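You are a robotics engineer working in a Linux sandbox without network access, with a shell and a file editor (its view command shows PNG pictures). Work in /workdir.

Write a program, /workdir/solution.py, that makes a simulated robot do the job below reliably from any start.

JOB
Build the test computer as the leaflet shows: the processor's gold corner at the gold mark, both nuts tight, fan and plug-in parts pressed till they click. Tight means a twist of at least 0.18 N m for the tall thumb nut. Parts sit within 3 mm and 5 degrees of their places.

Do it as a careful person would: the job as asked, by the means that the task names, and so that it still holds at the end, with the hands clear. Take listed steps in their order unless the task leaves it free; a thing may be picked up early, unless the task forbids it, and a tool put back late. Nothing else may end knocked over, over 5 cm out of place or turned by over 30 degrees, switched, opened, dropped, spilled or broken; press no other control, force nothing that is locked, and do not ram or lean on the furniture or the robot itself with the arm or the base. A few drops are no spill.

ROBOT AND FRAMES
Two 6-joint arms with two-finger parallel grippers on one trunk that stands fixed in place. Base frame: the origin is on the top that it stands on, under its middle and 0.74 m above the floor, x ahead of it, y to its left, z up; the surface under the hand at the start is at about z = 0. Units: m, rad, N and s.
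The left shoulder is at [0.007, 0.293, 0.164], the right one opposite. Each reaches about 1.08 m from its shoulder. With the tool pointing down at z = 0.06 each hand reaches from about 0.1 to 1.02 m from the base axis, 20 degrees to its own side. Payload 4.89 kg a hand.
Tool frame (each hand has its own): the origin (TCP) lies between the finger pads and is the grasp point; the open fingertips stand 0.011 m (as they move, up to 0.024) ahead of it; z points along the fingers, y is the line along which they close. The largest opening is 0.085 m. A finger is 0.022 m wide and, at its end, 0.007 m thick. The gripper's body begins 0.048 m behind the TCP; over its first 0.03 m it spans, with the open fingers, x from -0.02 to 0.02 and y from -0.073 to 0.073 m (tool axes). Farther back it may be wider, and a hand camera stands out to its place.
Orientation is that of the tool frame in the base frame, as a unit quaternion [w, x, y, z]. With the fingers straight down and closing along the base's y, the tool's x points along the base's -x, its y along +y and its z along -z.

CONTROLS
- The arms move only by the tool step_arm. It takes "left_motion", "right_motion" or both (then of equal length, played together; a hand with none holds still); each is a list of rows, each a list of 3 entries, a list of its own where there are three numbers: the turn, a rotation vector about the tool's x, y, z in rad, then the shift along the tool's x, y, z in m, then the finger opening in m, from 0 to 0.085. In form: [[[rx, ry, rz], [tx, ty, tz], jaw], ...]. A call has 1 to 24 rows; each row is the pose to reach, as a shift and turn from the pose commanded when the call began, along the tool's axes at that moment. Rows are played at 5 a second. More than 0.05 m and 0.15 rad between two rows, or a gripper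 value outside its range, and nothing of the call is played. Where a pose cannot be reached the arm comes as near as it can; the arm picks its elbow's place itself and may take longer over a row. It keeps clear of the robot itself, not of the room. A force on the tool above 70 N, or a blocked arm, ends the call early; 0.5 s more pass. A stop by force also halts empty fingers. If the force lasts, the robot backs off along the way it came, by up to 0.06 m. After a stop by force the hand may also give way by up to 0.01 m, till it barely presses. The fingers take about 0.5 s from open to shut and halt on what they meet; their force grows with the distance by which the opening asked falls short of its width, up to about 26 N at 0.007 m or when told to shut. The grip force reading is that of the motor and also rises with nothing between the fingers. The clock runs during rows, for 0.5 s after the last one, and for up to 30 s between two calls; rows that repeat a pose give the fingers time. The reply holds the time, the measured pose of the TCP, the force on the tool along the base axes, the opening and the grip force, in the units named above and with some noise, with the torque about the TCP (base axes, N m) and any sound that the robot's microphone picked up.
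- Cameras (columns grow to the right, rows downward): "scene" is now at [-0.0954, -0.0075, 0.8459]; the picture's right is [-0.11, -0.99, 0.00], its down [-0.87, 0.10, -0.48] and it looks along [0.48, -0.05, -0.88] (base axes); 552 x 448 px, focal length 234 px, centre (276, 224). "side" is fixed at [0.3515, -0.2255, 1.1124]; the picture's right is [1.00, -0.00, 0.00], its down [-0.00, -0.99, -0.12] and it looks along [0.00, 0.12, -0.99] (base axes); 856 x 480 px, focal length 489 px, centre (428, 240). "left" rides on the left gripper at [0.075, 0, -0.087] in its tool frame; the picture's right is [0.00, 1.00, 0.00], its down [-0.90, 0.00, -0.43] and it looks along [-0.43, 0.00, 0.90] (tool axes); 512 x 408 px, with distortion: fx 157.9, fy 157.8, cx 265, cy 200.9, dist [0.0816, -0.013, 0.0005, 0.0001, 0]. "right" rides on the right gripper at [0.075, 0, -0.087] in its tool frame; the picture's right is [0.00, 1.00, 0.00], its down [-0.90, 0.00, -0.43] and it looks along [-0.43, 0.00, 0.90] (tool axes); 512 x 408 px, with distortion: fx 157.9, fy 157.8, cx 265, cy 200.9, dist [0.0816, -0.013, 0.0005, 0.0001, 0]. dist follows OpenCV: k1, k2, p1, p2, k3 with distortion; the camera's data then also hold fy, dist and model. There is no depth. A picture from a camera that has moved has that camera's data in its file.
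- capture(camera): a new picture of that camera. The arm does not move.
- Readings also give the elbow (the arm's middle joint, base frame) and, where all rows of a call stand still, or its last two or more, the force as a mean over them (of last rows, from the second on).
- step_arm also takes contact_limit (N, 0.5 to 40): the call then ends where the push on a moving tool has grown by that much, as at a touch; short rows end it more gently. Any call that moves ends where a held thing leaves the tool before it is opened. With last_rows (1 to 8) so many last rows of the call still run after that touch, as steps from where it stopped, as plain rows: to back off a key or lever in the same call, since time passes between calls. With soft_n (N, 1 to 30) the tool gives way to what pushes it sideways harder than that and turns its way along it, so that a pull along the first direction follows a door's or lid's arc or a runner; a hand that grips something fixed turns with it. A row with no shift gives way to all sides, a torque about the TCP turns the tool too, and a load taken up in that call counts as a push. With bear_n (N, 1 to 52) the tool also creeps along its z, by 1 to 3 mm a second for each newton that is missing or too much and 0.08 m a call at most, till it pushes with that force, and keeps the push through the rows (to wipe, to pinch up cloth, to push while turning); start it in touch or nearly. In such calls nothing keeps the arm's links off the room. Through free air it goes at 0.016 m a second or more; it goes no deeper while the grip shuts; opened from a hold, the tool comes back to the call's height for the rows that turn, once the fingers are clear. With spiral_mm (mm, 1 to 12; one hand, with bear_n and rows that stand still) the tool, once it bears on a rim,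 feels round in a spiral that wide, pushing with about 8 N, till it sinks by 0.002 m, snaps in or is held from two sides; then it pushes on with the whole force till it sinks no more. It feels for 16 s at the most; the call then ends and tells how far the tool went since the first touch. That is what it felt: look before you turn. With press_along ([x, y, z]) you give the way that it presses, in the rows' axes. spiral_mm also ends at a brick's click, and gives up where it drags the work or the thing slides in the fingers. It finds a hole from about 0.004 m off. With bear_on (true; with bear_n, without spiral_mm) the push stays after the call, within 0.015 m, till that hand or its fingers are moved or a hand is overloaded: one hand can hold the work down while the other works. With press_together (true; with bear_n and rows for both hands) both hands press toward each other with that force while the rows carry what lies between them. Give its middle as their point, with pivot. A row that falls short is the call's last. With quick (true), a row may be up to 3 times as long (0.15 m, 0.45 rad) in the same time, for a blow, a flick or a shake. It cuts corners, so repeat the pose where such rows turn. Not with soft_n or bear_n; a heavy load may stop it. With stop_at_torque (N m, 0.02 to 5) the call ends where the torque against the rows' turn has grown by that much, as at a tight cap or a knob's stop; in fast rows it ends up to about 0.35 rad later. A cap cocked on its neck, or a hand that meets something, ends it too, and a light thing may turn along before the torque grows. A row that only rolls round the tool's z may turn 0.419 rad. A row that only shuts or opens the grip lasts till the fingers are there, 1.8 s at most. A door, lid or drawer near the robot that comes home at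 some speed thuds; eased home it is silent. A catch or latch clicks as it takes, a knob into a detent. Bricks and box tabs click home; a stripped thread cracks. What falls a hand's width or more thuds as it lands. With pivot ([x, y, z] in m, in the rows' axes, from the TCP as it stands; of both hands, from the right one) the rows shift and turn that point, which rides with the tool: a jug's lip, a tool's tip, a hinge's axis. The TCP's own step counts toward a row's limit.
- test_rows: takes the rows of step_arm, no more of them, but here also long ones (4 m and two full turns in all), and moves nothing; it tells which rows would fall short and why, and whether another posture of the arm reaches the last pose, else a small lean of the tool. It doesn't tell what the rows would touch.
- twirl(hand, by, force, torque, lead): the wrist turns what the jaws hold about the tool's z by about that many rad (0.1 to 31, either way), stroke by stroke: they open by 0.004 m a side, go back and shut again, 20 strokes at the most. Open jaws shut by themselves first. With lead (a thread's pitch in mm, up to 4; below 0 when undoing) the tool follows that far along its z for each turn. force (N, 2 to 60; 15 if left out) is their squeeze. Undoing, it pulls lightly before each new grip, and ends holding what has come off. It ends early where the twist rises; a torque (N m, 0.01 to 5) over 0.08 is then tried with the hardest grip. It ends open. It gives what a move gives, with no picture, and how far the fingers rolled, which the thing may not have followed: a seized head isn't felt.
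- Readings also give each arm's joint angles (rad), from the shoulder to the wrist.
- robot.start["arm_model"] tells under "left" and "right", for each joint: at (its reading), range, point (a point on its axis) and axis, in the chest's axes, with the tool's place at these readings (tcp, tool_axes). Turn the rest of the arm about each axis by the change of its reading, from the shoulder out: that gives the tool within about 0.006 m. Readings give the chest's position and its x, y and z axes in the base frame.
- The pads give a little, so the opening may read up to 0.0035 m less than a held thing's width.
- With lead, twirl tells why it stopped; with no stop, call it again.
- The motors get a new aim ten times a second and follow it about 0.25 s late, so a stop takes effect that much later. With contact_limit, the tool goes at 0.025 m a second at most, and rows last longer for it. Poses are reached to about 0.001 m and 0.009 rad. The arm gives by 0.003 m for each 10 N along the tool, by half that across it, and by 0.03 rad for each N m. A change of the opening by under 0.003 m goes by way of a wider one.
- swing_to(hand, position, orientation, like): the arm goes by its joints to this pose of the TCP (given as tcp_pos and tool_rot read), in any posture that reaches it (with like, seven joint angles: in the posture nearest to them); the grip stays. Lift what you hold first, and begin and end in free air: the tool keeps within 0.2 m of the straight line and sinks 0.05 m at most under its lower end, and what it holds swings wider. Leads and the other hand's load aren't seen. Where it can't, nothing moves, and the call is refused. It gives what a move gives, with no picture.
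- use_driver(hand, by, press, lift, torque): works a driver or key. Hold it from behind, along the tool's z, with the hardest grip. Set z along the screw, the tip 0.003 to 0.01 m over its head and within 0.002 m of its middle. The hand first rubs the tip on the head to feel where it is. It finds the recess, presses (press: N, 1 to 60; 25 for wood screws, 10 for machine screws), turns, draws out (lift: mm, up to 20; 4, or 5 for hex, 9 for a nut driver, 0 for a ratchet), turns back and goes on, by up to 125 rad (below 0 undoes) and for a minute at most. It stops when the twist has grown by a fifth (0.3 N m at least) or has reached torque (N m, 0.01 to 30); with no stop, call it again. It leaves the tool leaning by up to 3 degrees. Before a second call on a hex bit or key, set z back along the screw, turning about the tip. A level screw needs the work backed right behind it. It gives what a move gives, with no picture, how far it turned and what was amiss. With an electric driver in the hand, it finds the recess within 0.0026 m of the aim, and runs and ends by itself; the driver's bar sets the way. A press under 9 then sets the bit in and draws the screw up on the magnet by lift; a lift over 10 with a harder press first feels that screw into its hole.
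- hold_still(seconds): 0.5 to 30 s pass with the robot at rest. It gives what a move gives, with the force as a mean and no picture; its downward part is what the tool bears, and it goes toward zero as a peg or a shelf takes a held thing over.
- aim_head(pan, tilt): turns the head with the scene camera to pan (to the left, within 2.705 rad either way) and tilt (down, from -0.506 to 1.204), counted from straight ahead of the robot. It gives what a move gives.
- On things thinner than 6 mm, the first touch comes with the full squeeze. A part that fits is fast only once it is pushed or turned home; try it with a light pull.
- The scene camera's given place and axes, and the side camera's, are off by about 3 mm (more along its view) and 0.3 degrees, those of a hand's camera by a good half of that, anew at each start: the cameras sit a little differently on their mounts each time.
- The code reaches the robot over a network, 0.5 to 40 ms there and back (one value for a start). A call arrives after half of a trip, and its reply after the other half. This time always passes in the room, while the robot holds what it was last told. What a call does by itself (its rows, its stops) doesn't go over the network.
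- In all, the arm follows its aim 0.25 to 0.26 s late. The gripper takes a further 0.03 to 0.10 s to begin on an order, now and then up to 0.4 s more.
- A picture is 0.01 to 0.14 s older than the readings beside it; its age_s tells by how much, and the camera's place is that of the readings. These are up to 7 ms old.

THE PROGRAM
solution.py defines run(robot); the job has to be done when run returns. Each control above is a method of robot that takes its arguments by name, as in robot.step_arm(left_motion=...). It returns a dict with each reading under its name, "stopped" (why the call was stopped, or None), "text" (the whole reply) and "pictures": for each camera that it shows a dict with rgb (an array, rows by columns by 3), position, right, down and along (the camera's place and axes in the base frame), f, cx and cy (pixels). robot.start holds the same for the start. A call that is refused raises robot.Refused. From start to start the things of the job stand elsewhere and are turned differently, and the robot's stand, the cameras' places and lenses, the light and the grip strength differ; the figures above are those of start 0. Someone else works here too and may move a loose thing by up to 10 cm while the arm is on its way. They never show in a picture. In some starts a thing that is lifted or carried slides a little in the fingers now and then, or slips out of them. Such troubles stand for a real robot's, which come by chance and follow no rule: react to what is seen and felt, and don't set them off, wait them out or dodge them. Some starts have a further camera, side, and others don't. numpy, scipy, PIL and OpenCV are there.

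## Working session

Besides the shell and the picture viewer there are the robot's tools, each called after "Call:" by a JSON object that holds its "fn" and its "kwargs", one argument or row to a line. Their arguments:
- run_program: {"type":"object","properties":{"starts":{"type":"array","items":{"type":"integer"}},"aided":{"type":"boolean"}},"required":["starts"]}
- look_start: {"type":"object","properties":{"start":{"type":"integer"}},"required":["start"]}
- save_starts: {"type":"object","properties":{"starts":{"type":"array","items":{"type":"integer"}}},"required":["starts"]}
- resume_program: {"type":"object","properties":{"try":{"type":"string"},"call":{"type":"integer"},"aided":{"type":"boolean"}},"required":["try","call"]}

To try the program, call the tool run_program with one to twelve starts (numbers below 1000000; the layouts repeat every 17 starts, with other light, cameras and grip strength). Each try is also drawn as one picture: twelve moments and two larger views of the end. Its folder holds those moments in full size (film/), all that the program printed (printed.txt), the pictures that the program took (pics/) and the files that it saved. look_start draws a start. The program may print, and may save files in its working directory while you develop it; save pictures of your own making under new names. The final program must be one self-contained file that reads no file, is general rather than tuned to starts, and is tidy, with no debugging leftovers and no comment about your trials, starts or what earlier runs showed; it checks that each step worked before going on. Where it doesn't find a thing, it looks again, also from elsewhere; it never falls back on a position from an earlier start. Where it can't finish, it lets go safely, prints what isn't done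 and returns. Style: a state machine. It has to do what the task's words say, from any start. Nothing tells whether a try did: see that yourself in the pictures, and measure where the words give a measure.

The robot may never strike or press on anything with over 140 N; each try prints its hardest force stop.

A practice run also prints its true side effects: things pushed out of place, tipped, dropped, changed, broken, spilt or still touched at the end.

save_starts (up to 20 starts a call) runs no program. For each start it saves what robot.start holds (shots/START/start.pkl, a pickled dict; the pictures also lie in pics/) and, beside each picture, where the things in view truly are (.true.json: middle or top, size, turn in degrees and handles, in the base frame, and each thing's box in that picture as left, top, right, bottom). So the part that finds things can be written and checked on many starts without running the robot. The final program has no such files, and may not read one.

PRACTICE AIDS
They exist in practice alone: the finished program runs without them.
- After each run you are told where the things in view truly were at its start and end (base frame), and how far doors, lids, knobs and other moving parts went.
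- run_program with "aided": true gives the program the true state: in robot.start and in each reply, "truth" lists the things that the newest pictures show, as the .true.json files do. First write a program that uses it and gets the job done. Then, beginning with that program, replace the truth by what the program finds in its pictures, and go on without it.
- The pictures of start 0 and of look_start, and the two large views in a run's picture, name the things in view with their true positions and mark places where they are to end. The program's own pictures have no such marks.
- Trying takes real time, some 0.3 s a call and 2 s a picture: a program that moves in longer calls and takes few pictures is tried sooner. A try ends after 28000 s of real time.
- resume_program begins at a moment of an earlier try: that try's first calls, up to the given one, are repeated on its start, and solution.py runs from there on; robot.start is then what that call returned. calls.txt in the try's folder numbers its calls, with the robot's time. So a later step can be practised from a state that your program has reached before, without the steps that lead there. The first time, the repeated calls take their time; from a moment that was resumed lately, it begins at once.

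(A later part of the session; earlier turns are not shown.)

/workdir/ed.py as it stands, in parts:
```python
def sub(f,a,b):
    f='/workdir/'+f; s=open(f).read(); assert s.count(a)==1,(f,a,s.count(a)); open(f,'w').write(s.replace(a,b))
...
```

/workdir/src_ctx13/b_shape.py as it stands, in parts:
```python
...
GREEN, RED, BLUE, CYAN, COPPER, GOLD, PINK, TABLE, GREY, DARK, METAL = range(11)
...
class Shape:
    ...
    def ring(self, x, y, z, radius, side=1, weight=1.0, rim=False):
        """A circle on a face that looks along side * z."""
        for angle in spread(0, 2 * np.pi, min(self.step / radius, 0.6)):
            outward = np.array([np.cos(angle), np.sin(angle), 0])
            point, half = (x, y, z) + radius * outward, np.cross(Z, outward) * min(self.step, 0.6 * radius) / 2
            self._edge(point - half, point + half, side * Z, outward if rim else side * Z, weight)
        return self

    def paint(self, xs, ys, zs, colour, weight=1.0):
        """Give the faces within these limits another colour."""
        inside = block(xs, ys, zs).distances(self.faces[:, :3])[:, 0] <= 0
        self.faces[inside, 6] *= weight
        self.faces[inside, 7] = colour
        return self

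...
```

View /workdir/v/a.png

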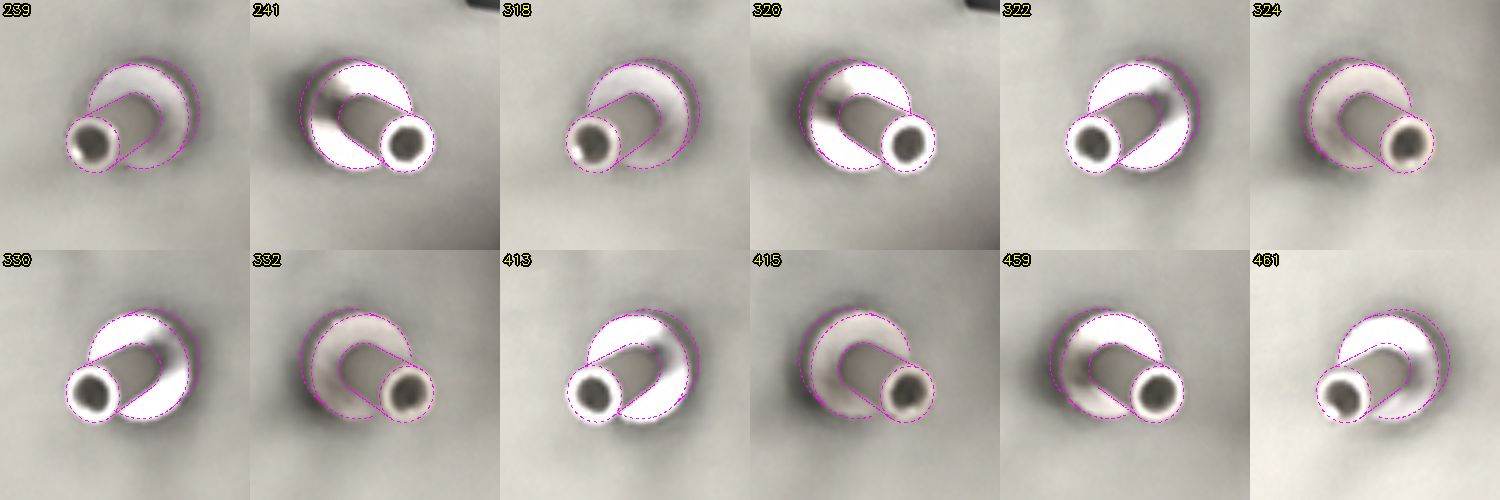

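```bash
cd /workdir && grep -n "def nut_shape" -A16 src/d_models.py && cat a13.py && grep -n "def ring" -A14 src/*.py | head -40 && grep -n "def paint" -A14 src/*.py | head -30
```

```text
97:def nut_shape():
98-    shape = Shape(1.5, 1.5).cylinder(0, 0, 12.4, (27.6, 38), GREY).cylinder(0, 0, 5.8, (0, 27.6), GREY)
99-    return shape.ring(0, 0, 38, 3.5, weight=2).paint((-2, 2), (-2, 2), (37, 39), DARK, 8)
100-
101-
102-def fan_shape():
103-    shape = Shape().box(around(0, 49.8), around(0, 49.8), (0, 15), DARK).ring(0, 0, 15, 23, weight=0.3)
104-    return shape.ring(0, 0, 15, 8.05).paint((-6, 6), (-6, 6), (14.9, 16), GREY, 3)
105-
106-
107-def memory_shape(colour):
108-    shape = Shape(3.0, 4.0).box(around(0, 125.7), around(0, 5.8), (5.8, 33.2), colour)
109-    shape.box(around(0, 132.6), around(0, 1.3), (5, 31.4), weight=0.5).box(around(0, 125), around(0, 1.3), (-0.4, 5), GOLD, weight=0.5)
110-    shape.outline((-25, 25), [-2.9], (12, 27), -Y).paint((-25, 25), (-3, -2.8), (12, 27), GREY)
111-    return shape.lettering((-30, 30), [-2.9], (16, 25), -Y)
112-
113-
exec(open('/workdir/pl.py').read())
run='029_start116'; rig,cell,b=replay(run,116,4); p=b.parts[4]; true=shift(356,206,27)@UPTURNED@shift(*-p.design.middle); ims=[]
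for ns in ((239,241),(318,320),(322,324),(330,332),(413,415),(459,461)):
    W=[picview(rig,run,n) for n in ns]
    p.pose=true; p.haunt=None; c=cell.recognise(p,W); T=p.pose
    m,T2=cell.measure(p,true,W); sc=b.things(p).near(p.middle,120)
    print(ns,'cred %.2f'%c,p.middle,'tilt %.0f'%np.degrees(np.arccos(T[2,2])),'| at true: merit %.2f sharp %.2f'%(m,sharpness(p.design.shape,T2,W,sc)),['%.2f'%likeness(p.design.shape,T2[None],[v])[0] for v in W],carry(T2,p.design.middle),flush=True)
    ims+=[label(zoom(v,p.middle,28,250,[(p.design.shape,T)],1),str(v.n)) for v in W]
save('v/a.png',np.vstack([np.hstack(ims[:6]),np.hstack(ims[6:])]))
W=[picview(rig,run,n) for n in (218,220,222,224)]; p.pose=None
print([(carry(T,p.design.middle).round(0),round(T[2,2],1)) for T in cell.guesses(p,W,grid_of((388,113),180,180),shift(388,113,8),0.08,True,0.7)])
src/b_shape.py:67:    def ring(self, x, y, z, radius, side=1, weight=1.0, rim=False):
src/b_shape.py-68-        """A circle on a face that looks along side * z."""
src/b_shape.py-69-        for angle in spread(0, 2 * np.pi, min(self.step / radius, 0.6)):
src/b_shape.py-70-            outward = np.array([np.cos(angle), np.sin(angle), 0])
src/b_shape.py-71-            point, half = (x, y, z) + radius * outward, np.cross(Z, outward) * min(self.step, 0.6 * radius) / 2
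src/b_shape.py-72-            self._edge(point - half, point + half, side * Z, outward if rim else side * Z, weight)
src/b_shape.py-73-        return self
src/b_shape.py-74-
src/b_shape.py-75-    def paint(self, xs, ys, zs, colour, weight=1.0):
src/b_shape.py-76-        """Give the faces within these limits another colour."""
src/b_shape.py-77-        inside = block(xs, ys, zs).distances(self.faces[:, :3])[:, 0] <= 0
src/b_shape.py-78-        self.faces[inside, 6] *= weight
src/b_shape.py-79-        self.faces[inside, 7] = colour
src/b_shape.py-80-        return self
src/b_shape.py-81-
src/b_shape.py:75:    def paint(self, xs, ys, zs, colour, weight=1.0):
src/b_shape.py-76-        """Give the faces within these limits another colour."""
src/b_shape.py-77-        inside = block(xs, ys, zs).distances(self.faces[:, :3])[:, 0] <= 0
src/b_shape.py-78-        self.faces[inside, 6] *= weight
src/b_shape.py-79-        self.faces[inside, 7] = colour
src/b_shape.py-80-        return self
src/b_shape.py-81-
src/b_shape.py-82-    def hatch(self, xs, ys, z):
src/b_shape.py-83-        """Close lines along y on a face that looks up: they tell what the thing is, but not exactly where."""
src/b_shape.py-84-        for k, x in enumerate(spread(*xs, 0.4)):
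src/b_shape.py-85-            y = np.interp(0.618 * k % 1, (0, 1), ys)
src/b_shape.py-86-            self._edge((x, y - 1, z), (x, y + 1, z), Z, Z, 1.2, exact=False)
src/b_shape.py-87-        return self
src/b_shape.py-88-
src/b_shape.py-89-    def outline(self, xs, ys, zs, normal=Z):
```

```bash
cd /workdir && wc -l src/*.py && grep -n "def plan" -A60 src/*.py | head -130
```

```text
   188 src/a_geometry.py
   192 src/b_shape.py
   224 src/c_view.py
   134 src/d_models.py
   170 src/e_parts.py
   214 src/f_find.py
   290 src/g_hand.py
   441 src/h_plan.py
   340 src/i_cell.py
   535 src/k_job.py
  2728 total
src/h_plan.py:268:def plan_direct(hands, bench, part, pose, grips):
src/h_plan.py-269-    """The best pair of a Reach at the part and a Reach at its seat with one and the same grip, or None."""
src/h_plan.py-270-    things, seats, known = bench.things(part), bench.seats(part), {}
src/h_plan.py-271-    best, best_cost = None, np.inf
src/h_plan.py-272-    for grip in grips:
src/h_plan.py-273-        if grip.cost + 3 > best_cost:
src/h_plan.py-274-            break
src/h_plan.py-275-        if (seats[0] @ grip.pose)[2, 2] > -0.55:
src/h_plan.py-276-            continue
src/h_plan.py-277-        for hand in hands:
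src/h_plan.py-278-            pick = reach_for(hand, part.design, grip, pose, things, known)
src/h_plan.py-279-            for seat in seats if pick and grip.cost + pick.cost + 1.5 < best_cost else []:
src/h_plan.py-280-                put = reach_for(hand, part.design, grip, seat, things, known)
src/h_plan.py-281-                if put and grip.cost + pick.cost + put.cost < best_cost:
src/h_plan.py-282-                    best, best_cost = (pick, put), grip.cost + pick.cost + put.cost
src/h_plan.py-283-    return best, best_cost
src/h_plan.py-284-
src/h_plan.py-285-
src/h_plan.py-286-def clear_spots(hand, bench):
src/h_plan.py-287-    """Poses in which a hand can leave its load to rest with nothing else near; the handiest first."""
src/h_plan.py-288-    design, things = hand.part.design, bench.things()
src/h_plan.py-289-    floor, places = Floor(things), carry(bench.kit, grid_of((20, 200 * hand.sign), 240, 330))[::7]
src/h_plan.py-290-    for (margin, drop), (rest, yaw) in itertools.product(((35, 0), (12, 0), (35, 25)), resting_ways(hand)):
src/h_plan.py-291-        offsets = spread(-1, 1, 0.15) * (max(design.size) / 2 + margin)
src/h_plan.py-292-        heights = np.array([floor.under(places[:, 0] + x, places[:, 1] + y) for x in offsets for y in offsets])
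src/h_plan.py-293-        level = (np.ptp(heights, axis=0) < 1) & (heights[0] < 10)
src/h_plan.py-294-        nearest = sorted(places[level] + heights[0, level, None] * Z, key=lambda place: norm(place - (420, 200 * hand.sign, 0)))
src/h_plan.py-295-        pose = turn(Z, yaw) @ rest
src/h_plan.py-296-        low = design.shape.boxes.at(pose).bounds()[0][:, 2].min()
src/h_plan.py-297-        low = max(low - drop, hand.gripper().at(pose @ inverse(hand.carried)).bounds()[0][:, 2].min())  # the fingers may land first
src/h_plan.py-298-        for place in nearest[:240:12]:
src/h_plan.py-299-            spot = shift(*place - carry(pose, design.middle) * (1, 1, 0) - low * Z) @ pose
src/h_plan.py-300-            tool = spot @ inverse(hand.carried)
src/h_plan.py-301-            joints = hand.arm.solve(tool)
src/h_plan.py-302-            if joints is not None and hand.gripper().at(tool).gap(things) > -2:
src/h_plan.py-303-                if clearance(hand, joints, hand.gripper().at(shift(0, 0, -20)), things + hand.other.home_body) > 8:
src/h_plan.py-304-                    yield spot
src/h_plan.py-305-                    break
src/h_plan.py-306-
src/h_plan.py-307-
src/h_plan.py-308-def filling(boxes, step):
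src/h_plan.py-309-    """Points all through the boxes."""
src/h_plan.py-310-    return np.concatenate([carry(pose, list(itertools.product(*(spread(-half, half, step) for half in halves))))
src/h_plan.py-311-                           for pose, halves in zip(boxes.poses, boxes.halves)])
src/h_plan.py-312-
src/h_plan.py-313-
src/h_plan.py-314-def heading(part):
src/h_plan.py-315-    """The level frame at a part's middle whose x runs along the part."""
src/h_plan.py-316-    x, y, _ = part.pose[:3, np.argmax(part.design.size * norm(part.pose[:2, :3].T))]
src/h_plan.py-317-    return shift(*part.middle) @ turn(Z, np.degrees(np.arctan2(y, x)))
src/h_plan.py-318-
src/h_plan.py-319-
src/h_plan.py-320-def rough_grips(bench, part):
src/h_plan.py-321-    """Pinches, from above, of whatever stands out of a part that lies wedged; the likeliest to hold first."""
src/h_plan.py-322-    points, things, grips = filling(part.boxes, 1.5), bench.things(part).near(part.middle, 150), []
src/h_plan.py-323-    for yaw, roll in itertools.product((0, 90), (0, -15, 15, -30, 30)):
src/h_plan.py-324-        facing = heading(part) @ turn(Z, yaw) @ turn(X, roll) @ DOWN
src/h_plan.py-325-        local = carry(inverse(facing), points)
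src/h_plan.py-326-        for offset, depth in itertools.product(spread(*np.percentile(local[:, 0], (5, 95)), 10), (2.5, 4, 6, 9, 13)):
src/h_plan.py-327-            strip = local[abs(local[:, 0] - offset) < 11]
src/h_plan.py-328-            reach = strip[:, 2].min() + depth
--
src/h_plan.py:420:def plan_handover(picks, bench, part):
src/h_plan.py-421-    """A Reach at the part, a Reach at its seat for the other hand, and a pose to pass it on; or None."""
src/h_plan.py-422-    design, things = part.design, bench.things(part)
src/h_plan.py-423-    upright = [grip for grip in design.grips if grip.pose[2, 2] < -0.99 or grip in design.special]
src/h_plan.py-424-    hands = {pick.hand.other for pick in picks}
src/h_plan.py-425-    puts = reaches(hands, design, upright, bench.seats(part), things, 150)
src/h_plan.py-426-    pairs = sorted(((pick.grip.cost + pick.cost + put.grip.cost + put.cost, pick, put) for pick in picks for put in puts
src/h_plan.py-427-                    if put.hand is not pick.hand and pick.grip.pose[:3, 2] @ put.grip.pose[:3, 2] < 0.4), key=lambda pair: pair[0])
src/h_plan.py-428-    usable, rooms = [], {}
src/h_plan.py-429-    for cost, pick, put in pairs:
src/h_plan.py-430-        if usable and cost > min(usable, key=lambda pair: pair[0])[0] + 1:
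src/h_plan.py-431-            break
src/h_plan.py-432-        key = (id(pick.grip), id(put.grip))
src/h_plan.py-433-        if key not in rooms:
src/h_plan.py-434-            rooms[key] = hands_clear(pick.grip, put.grip, min(WIDE, put.grip.width + 10))
src/h_plan.py-435-        if rooms[key] > 1.5:
src/h_plan.py-436-            usable.append((cost + 8 / rooms[key], pick, put))
src/h_plan.py-437-    for cost, pick, put in sorted(usable, key=lambda pair: pair[0])[:12]:
src/h_plan.py-438-        pose = meeting(bench, pick.hand, pick.grip, put.hand, put.grip)
src/h_plan.py-439-        if pose is not None:
src/h_plan.py-440-            return (pick, put, pose), cost
src/h_plan.py-441-    return None, np.inf
--
src/k_job.py:133:    def plan(self):
src/k_job.py-134-        part, hands = self.part, self.cell.hands
src/k_job.py-135-        grips = self.untried(part.design.grips)
src/k_job.py-136-        direct, cost = plan_direct(hands, self.bench, part, part.pose, grips)
src/k_job.py-137-        self.pick, self.put, self.meeting = *(direct or (None, None)), None
src/k_job.py-138-        if cost > 18:
src/k_job.py-139-            picks = reaches(hands, part.design, grips, [part.pose], self.bench.things(part), 150)
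src/k_job.py-140-            passed, passed_cost = plan_handover(picks, self.bench, part)
src/k_job.py-141-            if passed_cost + 3 < cost:
src/k_job.py-142-                self.pick, self.put, self.meeting = passed
src/k_job.py-143-            elif not direct and picks:
src/k_job.py-144-                self.pick = picks[0]
src/k_job.py-145-        if self.pick is None or len(self.shunned) > 2:
src/k_job.py-146-            self.rescues += 1
src/k_job.py-147-            return self.shove if self.rescues % 2 else self.pluck
src/k_job.py-148-        self.hand = self.pick.hand
src/k_job.py-149-        return self.approach
src/k_job.py-150-
src/k_job.py-151-    def shove(self):
src/k_job.py-152-        """No proper grip can be had where the part lies: push it clear with the shut fingers."""
src/k_job.py-153-        part = self.part
src/k_job.py-154-        way, step = next(shoves(self.cell.hands, self.bench, part), (None, None))
src/k_job.py-155-        if way is None:
src/k_job.py-156-            return self.pluck
src/k_job.py-157-        hand = self.hand = way.hand
src/k_job.py-158-        self.cell.park(hand.other)
src/k_job.py-159-        self.cell.go(hand, raised(way.tool, 30), 0)
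src/k_job.py-160-        if hand.move(way.tool, 4, wait=1, contact_limit=3):
src/k_job.py-161-            hand.lift(1)
src/k_job.py-162-        hand.move(shift(*step + 7 * unit(step)) @ hand.aim, 5, contact_limit=15)
src/k_job.py-163-        part.pose = shift(*unit(step) * max(0, (hand.tool - way.tool)[:3, 3] @ unit(step) - 7)) @ part.pose
src/k_job.py-164-        hand.lift(50)
src/k_job.py-165-        hand.set_jaw(WIDE)
src/k_job.py-166-        self.shunned, part.haunt = [], part.middle
src/k_job.py-167-        return self.inspect
src/k_job.py-168-
src/k_job.py-169-    def pluck(self):
src/k_job.py-170-        """No proper grip can be had where the part lies: take it anyhow, to put it on a clear spot."""
src/k_job.py-171-        part = self.part
src/k_job.py-172-        ways = reaches(self.cell.hands, part.design, self.untried(rough_grips(self.bench, part)), [part.pose], self.bench.things(part), 1)
src/k_job.py-173-        if not ways:
src/k_job.py-174-            self.shunned = []
src/k_job.py-175-            return self.inspect
src/k_job.py-176-        self.pick, self.put, self.hand = ways[0], None, ways[0].hand
src/k_job.py-177-        return self.approach
```

```bash
cd /workdir && python3 - <<'E'
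from ed import *
sub('src/d_models.py','''    return shape.ring(0, 0, 38, 3.5, weight=2).paint((-2, 2), (-2, 2), (37, 39), DARK, 8)
''','''    shape.ring(0, 0, 0, 3.7, -1, weight=2).paint((-2.5, 2.5), (-2.5, 2.5), (-1, 0.5), DARK, 8)
    return shape.ring(0, 0, 38, 3.5, weight=2).paint((-2, 2), (-2, 2), (37, 39), DARK, 8)
''')
E
sh mk.sh; export OMP_NUM_THREADS=1 OPENBLAS_NUM_THREADS=1; timeout 400 python3 a13.py
```

```text
cal 0.74 6 10
(239, 241) cred 0.62 [356.07 206.23  26.59] tilt 180 | at true: merit 0.62 sharp 0.70 ['0.59', '0.63'] [356.06 206.23  26.59]
(318, 320) cred 0.60 [356.03 205.96  26.92] tilt 180 | at true: merit 0.59 sharp 0.68 ['0.56', '0.61'] [356.03 205.96  26.93]
(322, 324) cred 0.68 [355.87 206.    26.26] tilt 180 | at true: merit 0.68 sharp 0.78 ['0.71', '0.63'] [355.87 206.    26.26]
(330, 332) cred 0.77 [356.34 205.78  26.6 ] tilt 180 | at true: merit 0.77 sharp 0.77 ['0.77', '0.74'] [356.34 205.78  26.6 ]
(413, 415) cred 0.67 [356.8  205.42  25.82] tilt 180 | at true: merit 0.67 sharp 0.72 ['0.63', '0.69'] [356.8  205.42  25.82]
(459, 461) cred 0.65 [371.12 198.77  27.4 ] tilt 180 | at true: merit -0.09 sharp 0.04 ['-0.09', '-0.10'] [357.52 206.62  28.62]
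[(array([356., 206.,  26.]), np.float64(-1.0)), (array([407.,  -0.,  23.]), np.float64(-0.2)), (array([334.,  43.,  25.]), np.float64(0.3)), (array([397.,  10.,  20.]), np.float64(0.4)), (array([243., 105.,  26.]), np.float64(0.8))]
```

```bash
cd /workdir && sed -n 1,132p src/k_job.py
```

```text
# ----------------------------------------------------------------------------
# The job
# ----------------------------------------------------------------------------

NUT_TORQUE = 0.25  # N m
NUT_PITCH = 1.0
PATIENCE = 20      # troubles with one part before the job is given up
# Searches of the whole bench for one part: how far ahead the cameras zigzag, and whether only what is new there counts.
SWEEPS = (((-50, 110), True), ((360, 240), True), ((200, -130), False), ((110, -50), True), ((240, 360), False), ((-130, 200), True))
SWAYS = (-1, -1, 0.7, 0.7, -1, -1, 0.7, 0.7, -0.3, -0.3)  # to work a part in that rubs in its slot
DITHER = [(0, 0), (0, 0), (0, 1.2), (0, -1.2), (1.2, 0), (-1.2, 0)]  # where to aim, try by try


class Job:
    """The state machine: each state is a method that returns the next state."""

    def __init__(self, robot):
        self.cell = Cell(robot)
        self.rig, self.bench = self.cell.rig, self.cell.bench
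        self.part = self.hand = None  # the part whose turn it is, and the hand that deals with it
        self.reviews = 0
        self.begin_afresh()

    def begin_afresh(self):
        self.troubles = self.attempts = self.misses = self.rounds = self.rescues = 0
        self.last_seen, self.guesses, self.views = None, [], []
        self.pick = self.put = self.meeting = None
        self.shunned = []
        self.watched = False
        self.rig.heard = ""

    def run(self):
        state = self.survey
        while state:
            try:
                state = state()
            except Exception as trouble:  # a Trouble, a refused call, or sums that have no answer
                print(f"{self.part.name if self.part else 'bench'}: {trouble}")
                self.troubles += 1
                if state in (self.give_up, self.finish):
                    break
                state = self.recover if self.troubles <= PATIENCE else self.give_up
        undone = [part.name for part in self.bench.parts if not part.fitted]
        print("Not done: " + ", ".join(undone) if undone else "The test computer is built.")

    # Finding

    def survey(self):
        cell = self.cell
        first = cell.find_mainboard()
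        close, wide = [], []
        for hand in cell.hands:
            close += cell.look_from(hand, cell.board_poses(hand))
            wide += cell.look_from(hand, cell.overview_poses(hand))
        if len(close) < 4 or cell.calibrate(close, first + wide) < 0.55:
            raise Trouble("the pictures of the mainboard do not agree")
        cell.take_stock(close + wide)
        return self.next_part

    def next_part(self):
        self.begin_afresh()
        self.part = next((part for part in self.bench.parts if not part.fitted), None)
        if self.part is None:
            return self.review
        return self.find if self.part.pose is None else self.inspect

    def demand(self):
        """How credible a sight of the part has to be: the longer it has been sought, the less."""
        return CREDIBLE - 0.065 * self.rounds

    def find(self):
        """Look for the part round where it was last, then over the whole bench."""
        part, cell = self.part, self.cell
        if not self.guesses and self.last_seen is not None:
            last, self.last_seen = self.last_seen, None
            point = carry(last, part.design.middle)
            self.guesses = cell.guesses(part, cell.look_round(point), grid_of(point, 180, 180), last, 0.08, True, self.demand())[:3]
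        while not self.guesses:
            if self.rounds == len(SWEEPS):
                print(f"{part.name}: it is not to be seen")
                return self.give_up
            ahead, moved = SWEEPS[self.rounds]
            self.rounds += 1
            places = self.bench.places(max(ahead) + 130)
            self.guesses = cell.guesses(part, cell.look_over_bench(ahead), places, moved=moved, demand=self.demand())[:3]
        part.pose = self.guesses.pop(0)
        return self.inspect

    def inspect(self):
        part = self.part
        expected, middle = part.pose, part.middle
        self.views = self.cell.close_views(part)
        credibility = self.cell.recognise(part, self.views) if self.views else 0.41
        if self.views and credibility > 0.3 and (credibility < CREDIBLE + 0.05 or self.rescues):
            self.views += self.cell.close_views(part, self.views)
            credibility = self.cell.recognise(part, self.views)
        if norm(part.middle - middle) > 12:
            part.doubt = 0.0
        if credibility - part.doubt < self.demand() or not self.views:
            if not part.decoys:
                self.last_seen = expected
            part.decoys += [(place, credibility - part.doubt) for place in (middle, part.middle)]
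            if credibility > 0.4:
                part.suspects += part.boxes
            part.pose, part.doubt = None, 0.0
            return self.find
        part.haunt = part.middle if credibility > CREDIBLE else None
        self.cell.measure_neighbours(part, self.views)
        return self.judge

    def judge(self):
        """A part that is in its seat already needs only what is still missing."""
        part, fastening = self.part, self.part.design.fastening
        beside, above = self.bench.astray(part)
        if self.bench.sits_right(part) and (self.listen() or fastening == LAID):
            return self.tick_off
        self.attempts += 1
        if self.attempts > PATIENCE:
            return self.give_up
        if fastening == SCREWED and beside < 4 and above < part.design.entered:
            return self.screw
        if fastening == CLICKED and beside < (12 if part.fast else 7) and above < 7 and part.thumbings < 3:
            return self.thumb
        return self.plan

    # Taking

    def untried(self, grips):
        return [grip for grip in grips if all(max(apart(self.part.pose @ grip.pose, tool)) > 15 for tool in self.shunned)]
```

```bash
cd /workdir && sed -n 178,330p src/k_job.py
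```

```text
    def approach(self):
        """Come near, and see whether the part is still there."""
        part, hand, cell, crown = self.part, self.hand, self.cell, self.part.design.crown
        cell.park(hand.other)
        self.shunned.append(self.pick.tool)
        cell.go(hand, self.pick.tool @ shift(0, 0, -45), self.pick.opening)
        view = hand.look()
        _, pose = cell.measure(part, part.pose, self.views + [view])
        moved = norm(carry(pose, crown) - carry(part.pose, crown)).max() > 3
        if moved or not part.doubt and likeness(part.design.shape, pose[None], [view], screens=self.bench.things(part))[0] < 0.35:
            self.shunned.pop()
            part.doubt += 0.1
            hand.advance(-30)
            raise Trouble("it is no longer as it was")
        part.pose = pose
        return self.grasp

    def grasp(self):
        part, hand, grip = self.part, self.hand, self.pick.grip
        self.reach_in(hand, part.pose @ grip.pose)
        if grip.bite < 7 and fingers(grip.width).at(raised(hand.aim, -2.5)).gap(self.bench.things(part)) < 0:
            self.feel_ground(hand, grip)
        hand.set_jaw(0)
        if not hand.pinches(grip):
            part.doubt += 0.15 * (hand.opening < 1)
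            hand.let_go(self.pick.opening)
            raise Trouble("the fingers did not close on it as they should")
        pose, part.pose = part.pose, None
        hand.take(part, grip, pose)
        if hand.lift(30, contact_limit=25 if part.fast else 15) and hand.holding:
            hand.let_go(self.pick.opening)
            part.pose, part.doubt = pose, part.doubt + 0.15
            raise Trouble("it does not come free")
        part.fast, part.thumbings, part.doubt, part.decoys, part.suspects = False, 0, 0.0, [], Boxes()
        self.guesses, self.rounds = [], 0
        if hand.pinches(grip) or self.troubles < 2:  # one slip is not the grip's fault
            self.shunned.pop()
        self.check_hold()
        if self.put is None:
            return self.set_down
        return self.show if self.meeting is None else self.hand_over

    def reach_in(self, hand, goal):
        """Slide the open fingers round a part."""
        hand.settle(goal @ shift(0, 0, -26), fingertips(hand.opening), (0.65, 0.65, 1.0))
        if hand.advance(26, 8, wait=1, contact_limit=6) and apart(hand.tool, goal)[0] > 2.5:
            hand.advance(-45)
            raise Trouble("the fingers met something")

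    def feel_ground(self, hand, grip):
        """Bring the fingers so low that they will just clear the ground when they shut, and reach farther."""
        planned, growth = hand.aim, (tip_depth(grip.width) - tip_depth(hand.opening)) * -hand.aim[2, 2]
        if hand.lift(-growth - 5, 1, contact_limit=3):
            hand.move(raised(planned, hand.tool[2, 3] - planned[2, 3] + growth + 0.2), wait=1)
        else:
            hand.move(planned, wait=1)

    def check_hold(self):
        if not self.hand.pinches(self.hand.grip):
            raise Trouble("it has slipped in the fingers, or out of them")

    def hand_over(self):
        giver, taker, grip, cell = self.hand, self.hand.other, self.put.grip, self.cell
        cell.go(giver, self.meeting @ inverse(giver.carried))
        self.check_hold()
        opening = min(WIDE, grip.width + 10)
        cell.go(taker, giver.load @ grip.pose @ shift(0, 0, -60), opening)
        if not cell.measure_load(giver, [giver.look(), taker.look()]):
            raise Trouble("it is not seen in the fingers")
        if hands_clear(giver.present_grip(), grip, opening) < 0.5:
            raise Trouble("it has moved too far in the fingers to be passed on")
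        self.reach_in(taker, giver.load @ grip.pose)
        taker.set_jaw(0)
        if not taker.pinches(grip):
            taker.let_go(opening)
            raise Trouble("the other hand did not get hold of it")
        taker.take(self.part, grip, giver.load)
        self.hand = taker
        giver.let_go(giver.opening + 8, 60)
        self.check_hold()
        return self.set_down if self.part.design is PROCESSOR else self.show  # its gold corner can't be seen from below

    def show(self):
        """The buzzer rolls when it is taken, so its pins have to be found again."""
        hand, cell = self.hand, self.cell
        if self.part.design is not BUZZER:
            return self.carry_over
        cell.park(hand.other)
        cell.go(hand, shift(380, 30 * hand.sign, 220) @ turn(Z, 75) @ DOWN)
        self.check_hold()
        if not cell.measure_pins(hand):
            raise Trouble("its pins are not to be seen")
        return self.carry_over if self.choose_seat(self.bench.seats(self.part)) else self.regrip

    def choose_seat(self, seats):
        """Tells whether the hand can bring the part to one of the seats as it holds it now."""
        hand = self.hand
        ways = reaches([hand], self.part.design, [hand.present_grip()], seats, self.bench.things(), 1)
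        if ways:
            self.put = ways[0]
        return bool(ways)

    def regrip(self):
        """The part sits so in the fingers that it can't be fitted: pass it to the other hand, or put it down."""
        hand = self.hand
        passed, _ = plan_handover([Reach(hand, hand.present_grip(), hand.load, hand.opening, 0)], self.bench, self.part)
        if passed is None:
            return self.set_down
        _, self.put, self.meeting = passed
        self.cell.park(hand.other)
        return self.hand_over

    def set_down(self):
        """Put the part on a clear spot, to take it anew."""
        hand = self.hand
        self.cell.park(hand.other)
        spots = list(itertools.islice(clear_spots(hand, self.bench), 16))
        if not spots:
            raise Trouble("there is no clear spot for it")
        handy = (spot for spot in spots if plan_direct(self.cell.hands, self.bench, self.part, spot, self.part.design.grips)[0])
        self.cell.go(hand, raised(next(handy, spots[0]) @ inverse(hand.carried), 25))
        hand.lift(-40, 4, contact_limit=3)
        self.part.pose = hand.load
        self.part.haunt = self.part.middle
        hand.let_go(hand.opening + 10)
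        return self.inspect

    # Fitting

    def seat(self):
        return self.bench.seat_near(self.part, self.put.pose)

    def height(self):
        """How far the held part is above its seat."""
        return self.hand.load[2, 3] - self.seat()[2, 3]

    def carry_over(self):
        hand, lead = self.hand, self.part.design.lead
        self.cell.park(hand.other)
        above, droop = raised(self.seat() @ inverse(hand.carried), lead + 14), min(36, max(self.part.design.size) / 3)
        self.cell.go(hand, raised(above, droop))
        if hand.move(above, 9, contact_limit=4):  # it has swung in the fingers
            hand.lift(15)
        self.check_hold()
        self.watched = self.cell.watch(hand.other, [raised(hand.tool, -lead - 14), raised(hand.tool, 30)])
        return self.aim

    def look_with_both(self):
        return [self.hand.look()] + ([self.hand.other.look()] if self.watched else [])

    def aim(self):
        hand, cell = self.hand, self.cell
```

```bash
cd /workdir && cat src/i_cell.py
```

```text
# ----------------------------------------------------------------------------
# Moving and looking
# ----------------------------------------------------------------------------

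FLAT = np.array([1, 1, 0.01, 0.01, 0.01, 0.3])
CREDIBLE = 0.7


class Cell:
    """The robot at its bench: it goes about safely and keeps its knowledge of the bench up to date."""

    def __init__(self, robot):
        self.rig, self.bench = Rig(robot), Bench()
        self.hands = self.rig.hands
        self.first_views = []

    def follow(self, hand, rows):
        """Tells whether the hand has come to the end of the rows. Where they lead too near the robot itself, it turns back."""
        origin, stopped = hand.aim, hand.play(rows)
        if stopped == OUT_OF_REACH:
            back = ([origin] + rows[:np.argmin([sum(apart(row, hand.tool)) for row in rows])])[::-1]
            hand.play(straight(hand.aim, back[0]) + back[1:])
            return False
        if stopped or max(apart(hand.tool, rows[-1])) > 12 or hand.aim is not rows[-1] and hand.move(rows[-1]):
            raise Trouble(f"the {hand.side} hand was stopped on its way")
        return True

    def try_to_go(self, hand, goal, opening=None, tries=1, inventions=1):
        for rows in itertools.islice(routes(hand, goal, self.bench.things(), opening, inventions), tries):
            hand.jaw = hand.jaw if opening is None else opening
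            if self.follow(hand, rows):
                return True
        return False

    def go(self, hand, goal, opening=None):
        if not self.try_to_go(hand, goal, opening, 8, 2):
            raise Trouble(f"no free way for the {hand.side} hand")

    def park(self, hand):
        if max(apart(hand.aim, hand.home)) > 5:
            self.go(hand, hand.home)

    def look_from(self, hand, poses):
        self.park(hand.other)
        return [hand.look() for pose in poses if self.try_to_go(hand, pose, WIDE, 2)]

    def free(self, hand, pose):
        joints = hand.arm.solve(pose)
        return joints is not None and clearance(hand, joints, hand.gripper(WIDE), self.bench.things() + hand.other.home_body) > 15

    def nearer_hands(self, point):
        return sorted(self.hands, key=lambda hand: -hand.sign * point[1])

    # The bench as a whole

    def find_mainboard(self):
        """Find the mainboard and the leaflet from high up. Returns the views."""
        poses = [shift(x, y, 0) @ turn(Z, yaw) for x in range(150, 500, 8) for y in range(-240, 241, 8) for yaw in range(-24, 25, 6)]
        for x, y, z in ((300, 190, 300), (380, 190, 340), (300, 300, 380)):
            for hand in sorted(self.hands, key=lambda hand: -abs(hand.aim[1, 3])):
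                above = raised(hand.aim, max(0, z - hand.aim[2, 3]))
                self.follow(hand, straight(hand.aim, above) + straight(above, shift(x, y * hand.sign, z) @ DOWN))
            views = [hand.look() for hand in self.hands]
            for view in views:
                view.hand.white = view.grey()
            merit, board = best_of(MAINBOARD, poses, views)
            if merit > 0.5:
                self.bench.kit = self.bench.board = fit(MAINBOARD, board, views, 5 * FLAT, (5, 3, 2, 1.5))[0]
                self.find_leaflet(views)
                return views
        raise Trouble("the mainboard is not to be seen")

    def find_leaflet(self, views):
        poses = [self.bench.kit @ shift(x, y, 0) @ turn(Z, yaw) @ LEAN
                 for x in range(194, 300, 6) for y in range(-180, 181, 6) for yaw in range(-12, 13, 3)]
        _, pose = best_of(LEAFLET, poses, views)
        self.bench.leaflet = fit(LEAFLET, pose, views, 5 * FLAT, (5, 3, 2), pivot=pose @ inverse(LEAN))[0] @ inverse(LEAN)

    def overview_poses(self, hand, ahead=(110, -50)):
        """A zigzag over the hand's half of the bench, from the middle outward."""
        poses = []
        for k, y in enumerate(range(50, 500, 100)):
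            options = (overhead(carry(self.bench.kit, (ahead[(k + (hand.sign < 0)) % 2] + extra, y * hand.sign, 170)), yaw * hand.sign)
                       for yaw in (-90, 0) for extra in (0, 40, 80, -40, 120))
            poses += itertools.islice((pose for pose in options if self.free(hand, pose)), 1)
        return poses

    def board_poses(self, hand):
        """Views of the mainboard from three sides."""
        return [overhead(carry(self.bench.board, (x, y * hand.sign, 105)), yaw * hand.sign, 15)
                for x, y, yaw in ((0, -45, 80), (-20, 0, 0), (0, 45, -90))]

    def calibrate(self, close_views, other_views):
        """Find at once where the mainboard lies and how the cameras sit on the hands. Returns how well that agrees."""
        own = [fit(MAINBOARD, self.bench.board, [view], (3, 3, 3, 0.3, 0.3, 0.7), (6, 4, 2, 1.5))[0] for view in close_views]
        board = nudged(self.bench.board, np.mean([difference(pose, self.bench.board) for pose in own], 0) * (1, 1, 0, 0, 0, 1))

        def mount_at(numbers, hand):
            return hand.mount @ twist(numbers[6:12] if hand.sign > 0 else numbers[12:])

        def local_pose(numbers, view, _):
            return inverse(view.tool @ mount_at(numbers, view.hand)) @ board @ twist(numbers[:6])

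        sightings = [(view, MAINBOARD) for view in close_views + other_views]
        slack = np.r_[0.8 * FLAT, [2, 2, 2.5, 0.2, 0.2, 0.2] * 2]
        numbers, agreement = max((adjust(sightings, local_pose, slack, (6, 4, 3, 2, 1.5)) for _ in range(2)), key=lambda pair: pair[1])
        self.bench.kit = self.bench.board = board @ twist(numbers[:6])
        for hand in self.hands:
            hand.mount = mount_at(numbers, hand)
        return agreement

    def guesses(self, part, views, places, last=None, wariness=0.05, moved=False, demand=0.0):
        """Where the part may lie, the likeliest first.

        last: its last known pose; wariness: what is taken off where it does not rest as it did then, or as is usual;
        moved: what the first views showed already is not it; demand: decoys that were less credible are passed over.
        """
        design, mast = part.design, Floor(MAST)
        usual = 0 if last is None else np.argmin(design.leanings(last))

        def cost(poses, blur):
            middles = middles_of(design.shape, poses)
            costs = wariness * (np.argmin(design.leanings(poses), 1) != usual) + (mast.under(*middles.T[:2]) > 0)
            if last is not None:
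                costs += np.clip(norm((middles - carry(last, design.middle))[:, :2]) / 600 - 0.17, 0, 0.15)
            if moved and part.origin is not None:
                away = norm(middles - part.origin) > 35
                costs[away] += 0.9 * np.maximum(likeness(design.shape, poses[away], self.first_views, blur, 20), 0)
            return costs

        feet = total(hand.foot for hand in self.hands)
        others = total(other.boxes for other in self.bench.parts if other is not part and other.pose is not None)
        found, taken = [], [middle for middle, credibility in part.decoys if credibility < demand]
        for merit, pose in search(design, views, self.bench.things(part) + feet, places, usual, cost):
            middle = carry(pose, design.middle)
            if merit > 0.3 and others.distances(middle[None]).min(initial=9) > 3 and all(norm(middle - one) > 12 for one in taken):
                found.append(pose)
                taken.append(middle)
        return found

    def take_stock(self, views):
        """Find all parts: in their holders, or lying about."""
        bench, self.first_views = self.bench, views
        for part in bench.parts:
            part.pose = None if part.holder is None else bench.kit @ part.holder
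        for part in sorted(bench.parts, key=lambda part: -part.design.size.prod()):
            if part.pose is None:
                covered = MAINBOARD.boxes[:1].at(bench.board) + total(one.boxes for one in bench.parts
                                                                       if one.pose is not None and one.holder is None)
                places = bench.places()
                places = places[Floor(covered).under(places[:, 0], places[:, 1]) == 0]
                part.pose = next(iter(self.guesses(part, views, places, wariness=0.25)), None)
            part.origin = None if part.pose is None else part.middle
            part.haunt = part.origin if part.holder is None else None

    def look_over_bench(self, ahead):
        return [view for hand in self.hands for view in self.look_from(hand, self.overview_poses(hand, ahead))]

    def look_round(self, point):
        """Views of what lies within a hand's breadth of a point."""
        hand = self.nearer_hands(point)[0]
        poses = []
        for x, y in ((-55, -55), (55, -55), (55, 55), (-55, 55)):
            options = (overhead((point[0] + share * x, point[1] + share * y, height), yaw * hand.sign)
                       for share in (1, 0.3) for height in (130, 180) for yaw in (0, -90, 90, 180))
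            poses += itertools.islice((pose for pose in options if self.free(hand, pose)), 1)
        return self.look_from(hand, poses)

    # One part

    def close_views(self, part, earlier=()):
        for hand in self.nearer_hands(part.middle):
            views = self.look_from(hand, viewpoints(hand, self.bench, part, earlier) or [])
            if views:
                return views
        return []

    def measure(self, part, pose, views):
        """The likeness and the exact pose of a part that lies about at the given pose."""
        design, shape = part.design, part.design.shape
        screens = self.bench.things(part).near(carry(pose, shape.middle), 120)
        spin = 0.01 if design is NUT else 4
        pose, agreement = fit(shape, pose, views, (2, 2, 2, 4, 4, spin), (3, 2, 1.5, 1.2), screens, pose @ shift(*shape.middle))
        level = levelled(design, pose)
        if apart(level, pose)[1] < 13:
            level, level_agreement = fit(shape, level, views, (2, 2, 2, 0.01, 0.01, 2), (2, 1.5, 1.2), screens)
            if level_agreement > agreement - (0.3 if self.bench.stowed(part, level) else 0.04):
                pose = level
        return likeness(shape, pose[None], views, screens=screens)[0], pose

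    def measure_near(self, part, pose, views, others=()):
        """Like measure, for a part that may be some millimetres from the pose, or at one of the other poses."""
        shape, floor = part.design.shape, Floor(self.bench.ground())
        climbed = climb(shape, [pose[None]], views, (2, 2, 3, 5, 5, 4))[0][1]
        found = [self.measure(part, rival, views) for rival in (pose, climbed, *others)]
        merits = [merit - 0.1 * np.clip(floor.sunk(shape, pose[None])[0] - 2.5, 0, 6) for merit, pose in found]
        best = np.argmax(merits) if max(merits) > merits[0] + 0.08 else 0
        return merits[best], found[best][1]

    def measure_leaning(self, part, merit, pose, views):
        """A memory module looks much the same when it leans more or less, but it can't cut through a holder."""
        shape, things, axis = part.design.shape, self.bench.things(part), pose @ shift(*part.design.middle)
        floor = Floor(things)
        if any(max(np.divide(apart(pose, slot), (9, 20))) < 1 for slot in self.bench.slots_near(part)):
            return merit, pose
        poses = np.array([shift(*way * unit(np.cross(Z, pose[:3, 0]))) @ axis @ turn(X, roll) @ inverse(axis) @ pose
                          for way in spread(-15, 15, 1.5) for roll in range(-70, 71, 7)])
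        crowds = [poses @ flip for flip in (SAME, *part.design.flips, *part.design.guises)]
        for crowd in crowds:
            crowd[:, 2, 3] += floor.sunk(shape, crowd)
        rival = climb(shape, crowds, views, (3, 2, 2, 5, 3, 3), lambda some: 0.1 * abs(floor.sunk(shape, some)), things)[0][1]
        rivals = (merit, pose), self.measure(part, rival, views)
        return max(rivals, key=lambda pair: pair[0] - 0.6 * (floor.sunk(shape, pair[1][None])[0] > 4))

    def measure_seated(self, part, views):
        """The credibility and the pose of a part that should be in its seat. Once it has clicked it can only lean."""
        design, seat = part.design, self.bench.seat_near(part, part.pose)
        if part.fast and design.fastening == CLICKED:
            screens, foot = self.bench.things(part).near(seat[:3, 3], 150), frame(None, seat[:3, 3])
            leans = [turn(axis, angle) for axis, free in zip((Y, X), design.leans) if free for angle in (-6, 6)]
            slack = (0.5, 0.5, 0.6, *np.where(design.leans[1::-1], 3, 0.7), 0.5)
            found = [fit(design.shape, foot @ lean @ inverse(foot) @ seat, views, slack, (3, 2, 1.5, 1.2), screens, foot)
                     for lean in [SAME] + leans]
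            pose = max(found, key=lambda pair: pair[1] + 0.04 * (pair is found[0]))[0]
            merit = likeness(design.shape, pose[None], views, screens=screens)[0]
        else:
            merit, pose = self.measure_near(part, seat, views)
        return self.credibility(part, merit, pose, views), pose

    def credibility(self, part, merit, pose, views):
        """How surely the views show the part at a pose that has the given likeness; CREDIBLE will do."""
        design = part.design
        if self.bench.stowed(part, pose):
            return merit
        if apart(pose, self.bench.seat_near(part, pose))[0] < 7:  # there it stands out less, but little else looks like it
            return merit + (0.42 if design not in (PROCESSOR, *MEMORIES) else 0.28 if part.fast else 0.08)
        screens = self.bench.things(part).near(carry(pose, design.middle), 120)
        blank = design is DISK and max(legibility(design.shape, pose @ guise, views, screens) for guise in (SAME, *design.guises)) < 0
        unmoved = part.haunt is not None and norm(carry(pose, design.middle) - part.haunt) < 10
        return (min(merit, 0.05 + 1.7 * sharpness(design.shape, pose, views, screens))
                - toppling(design, pose) - 0.4 * blank + 0.18 * unmoved)

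    def recognise(self, part, views):
        """Measure a part in close views of the place where it is thought to be. Returns how credible that is."""
        design, others = part.design, []
        if part.fast:
            credibility, pose = self.measure_seated(part, views)
            if credibility > CREDIBLE:
                part.pose = pose
                return credibility
        if not self.bench.stowed(part, part.pose):
            others = self.guesses(part, views, grid_of(part.middle, 20, 20), part.pose, 0.03)
            others = [pose for pose in others if norm(carry(pose, design.middle) - part.middle) < 45][:2] + self.bench.slots_near(part)
        merit, pose = self.measure_near(part, part.pose, views, others)
        if others and design in MEMORIES:
            merit, pose = self.measure_leaning(part, merit, pose, views)
        for flip in design.flips if others else []:
            if design.leanings(pose @ flip).min() < 50:
                flipped = self.measure(part, pose @ flip, views)
                merit, pose = flipped if flipped[0] > merit + 0.04 else (merit, pose)
        guises, screens = [pose] + [pose @ guise for guise in design.guises], self.bench.things(part)
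        if design is PROCESSOR:
            scores = [goldness(guise, views) for guise in guises]
        elif design is BUZZER and abs(pose[2, 2]) < 0.6:
            scores = [pin_marks(guise, views, screens) - 0.1 * (guise is not pose) for guise in guises]
        else:
            scores = [legibility(design.shape, guise, views, screens) - 0.1 * (guise is not pose) for guise in guises]
        best = guises[np.argmax(scores)]
        merit, part.pose = (merit, pose) if best is pose else self.measure(part, best, views)
        return self.credibility(part, merit, part.pose, views)

    def measure_neighbours(self, part, views):
        for other in self.bench.parts:
            if other is not part and other.pose is not None and other.holder is None and not other.fitted:
                if norm(other.middle - part.middle) < 70 + max(other.design.size) / 2:
                    merit, pose = self.measure(other, climb(other.design.shape, [other.pose[None]], views, (3, 3, 3, 6, 6, 6))[0][1], views)
                    if merit > 0.7:
                        other.pose = pose

    def measure_load(self, hand, views, wary=False):
        """Find how the part sits in the fingers; the first view is the hand's own. Tells whether it is there.

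        wary: the part has missed its socket, so it may well sit askew.
        """
        design, tool = hand.part.design, views[0].tool
        pivot = tool @ shift(0, 0, tip_depth(hand.opening) - 4)
        known = tool @ hand.carried
        screens = self.bench.things().near(pivot[:3, 3], 200)

        def refined(start, rocking, handicap=0.0):
            found = fit(design.shape, start, views, (1.5, 0.4, 1.5, rocking, 3, 1), (4, 2, 1.5, 1.2), screens, pivot)
            return found[1] - handicap, found[0]

        def slid(rocking):
            return climb(design.shape, [known[None]], views, (4, 0.2, 4, rocking, 8, 0.5),
                         pivot=carry(inverse(known), pivot[:3, 3]), axes=tool[:3, :3])[0][1]

        rocking = 0.25 if hand.grip.bite > 10 else 0.8
        rivals = [refined(known, rocking), refined(slid(0.5), rocking)]
        if design.leans.any():  # the pads may not have set it straight
            rivals += [refined(known, 5, 0.05), refined(slid(5), 5, 0.05)]
        if wary and design.leans.sum() == 1:
            hinge, axis = frame(known[:3, :3], pivot[:3, 3]), np.cross(design.leans, Z)
            rivals += [refined(hinge @ turn(axis, roll) @ inverse(hinge) @ known, rocking, 0.035) for roll in (-7, -3.5, 3.5, 7)]
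        agreement, pose = max(rivals, key=lambda pair: pair[0])
        spin = untwist(inverse(known) @ pose)[5] * design.rolls
        hand.carried = inverse(tool) @ pose @ turn(Z, -spin)
        return agreement > 0.3

    def measure_pins(self, hand):
        """Turn the buzzer before the other hand's camera, to see where its pins stand. Tells whether they are seen."""
        spins = np.array([turn(Z, angle) for angle in range(0, 180, 2)])
        poses = [hand.aim @ turn(Z, angle) for angle in range(0, 180, 30)]
        if not (self.watch(hand.other, poses, (0, 12), (100, 120, 145)) and self.measure_load(hand, [hand.look(), hand.other.look()])):
            return False
        scores = np.zeros(len(spins))
        for pose in poses:
            hand.move(pose, wait=1)
            view = hand.other.look()
            seen = fit(BUZZER.shape, hand.load, [view], (2, 2, 2, 2, 2, 0.01), (4, 2, 1.5), pivot=hand.load @ shift(*BUZZER.middle))[0]
            scores += likeness(PINS, seen @ spins, [view])
        hand.carried = hand.carried @ spins[np.argmax(ndimage.gaussian_filter1d(scores, 3, mode="wrap"))]
        return True

    def measure_board(self, views):
        """The mainboard has a little play on the kitting board."""
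        screens = total(part.boxes for part in self.bench.parts if part.pose is not None)
        screens += total(hand.part.design.shape.boxes.at(hand.load) for hand in self.hands if hand.part)
        board, agreement = fit(MAINBOARD, self.bench.board, views, FLAT, (2.5, 1.5, 1.2), screens)
        if agreement > 0.5:
            self.bench.move_board(board)

    def watch(self, hand, moves, dips=(25, 35, 45), distances=(135, 165, 200)):
        """Bring a hand to where it sees what the other one holds. Tells whether there is such a place."""
        if hand.jaw > 0:
            hand.set_jaw(0)
        poses = itertools.islice(watchpoints(hand, self.bench, moves, dips, distances), 12)
        return any(self.try_to_go(hand, pose, inventions=0) for pose in poses)
```

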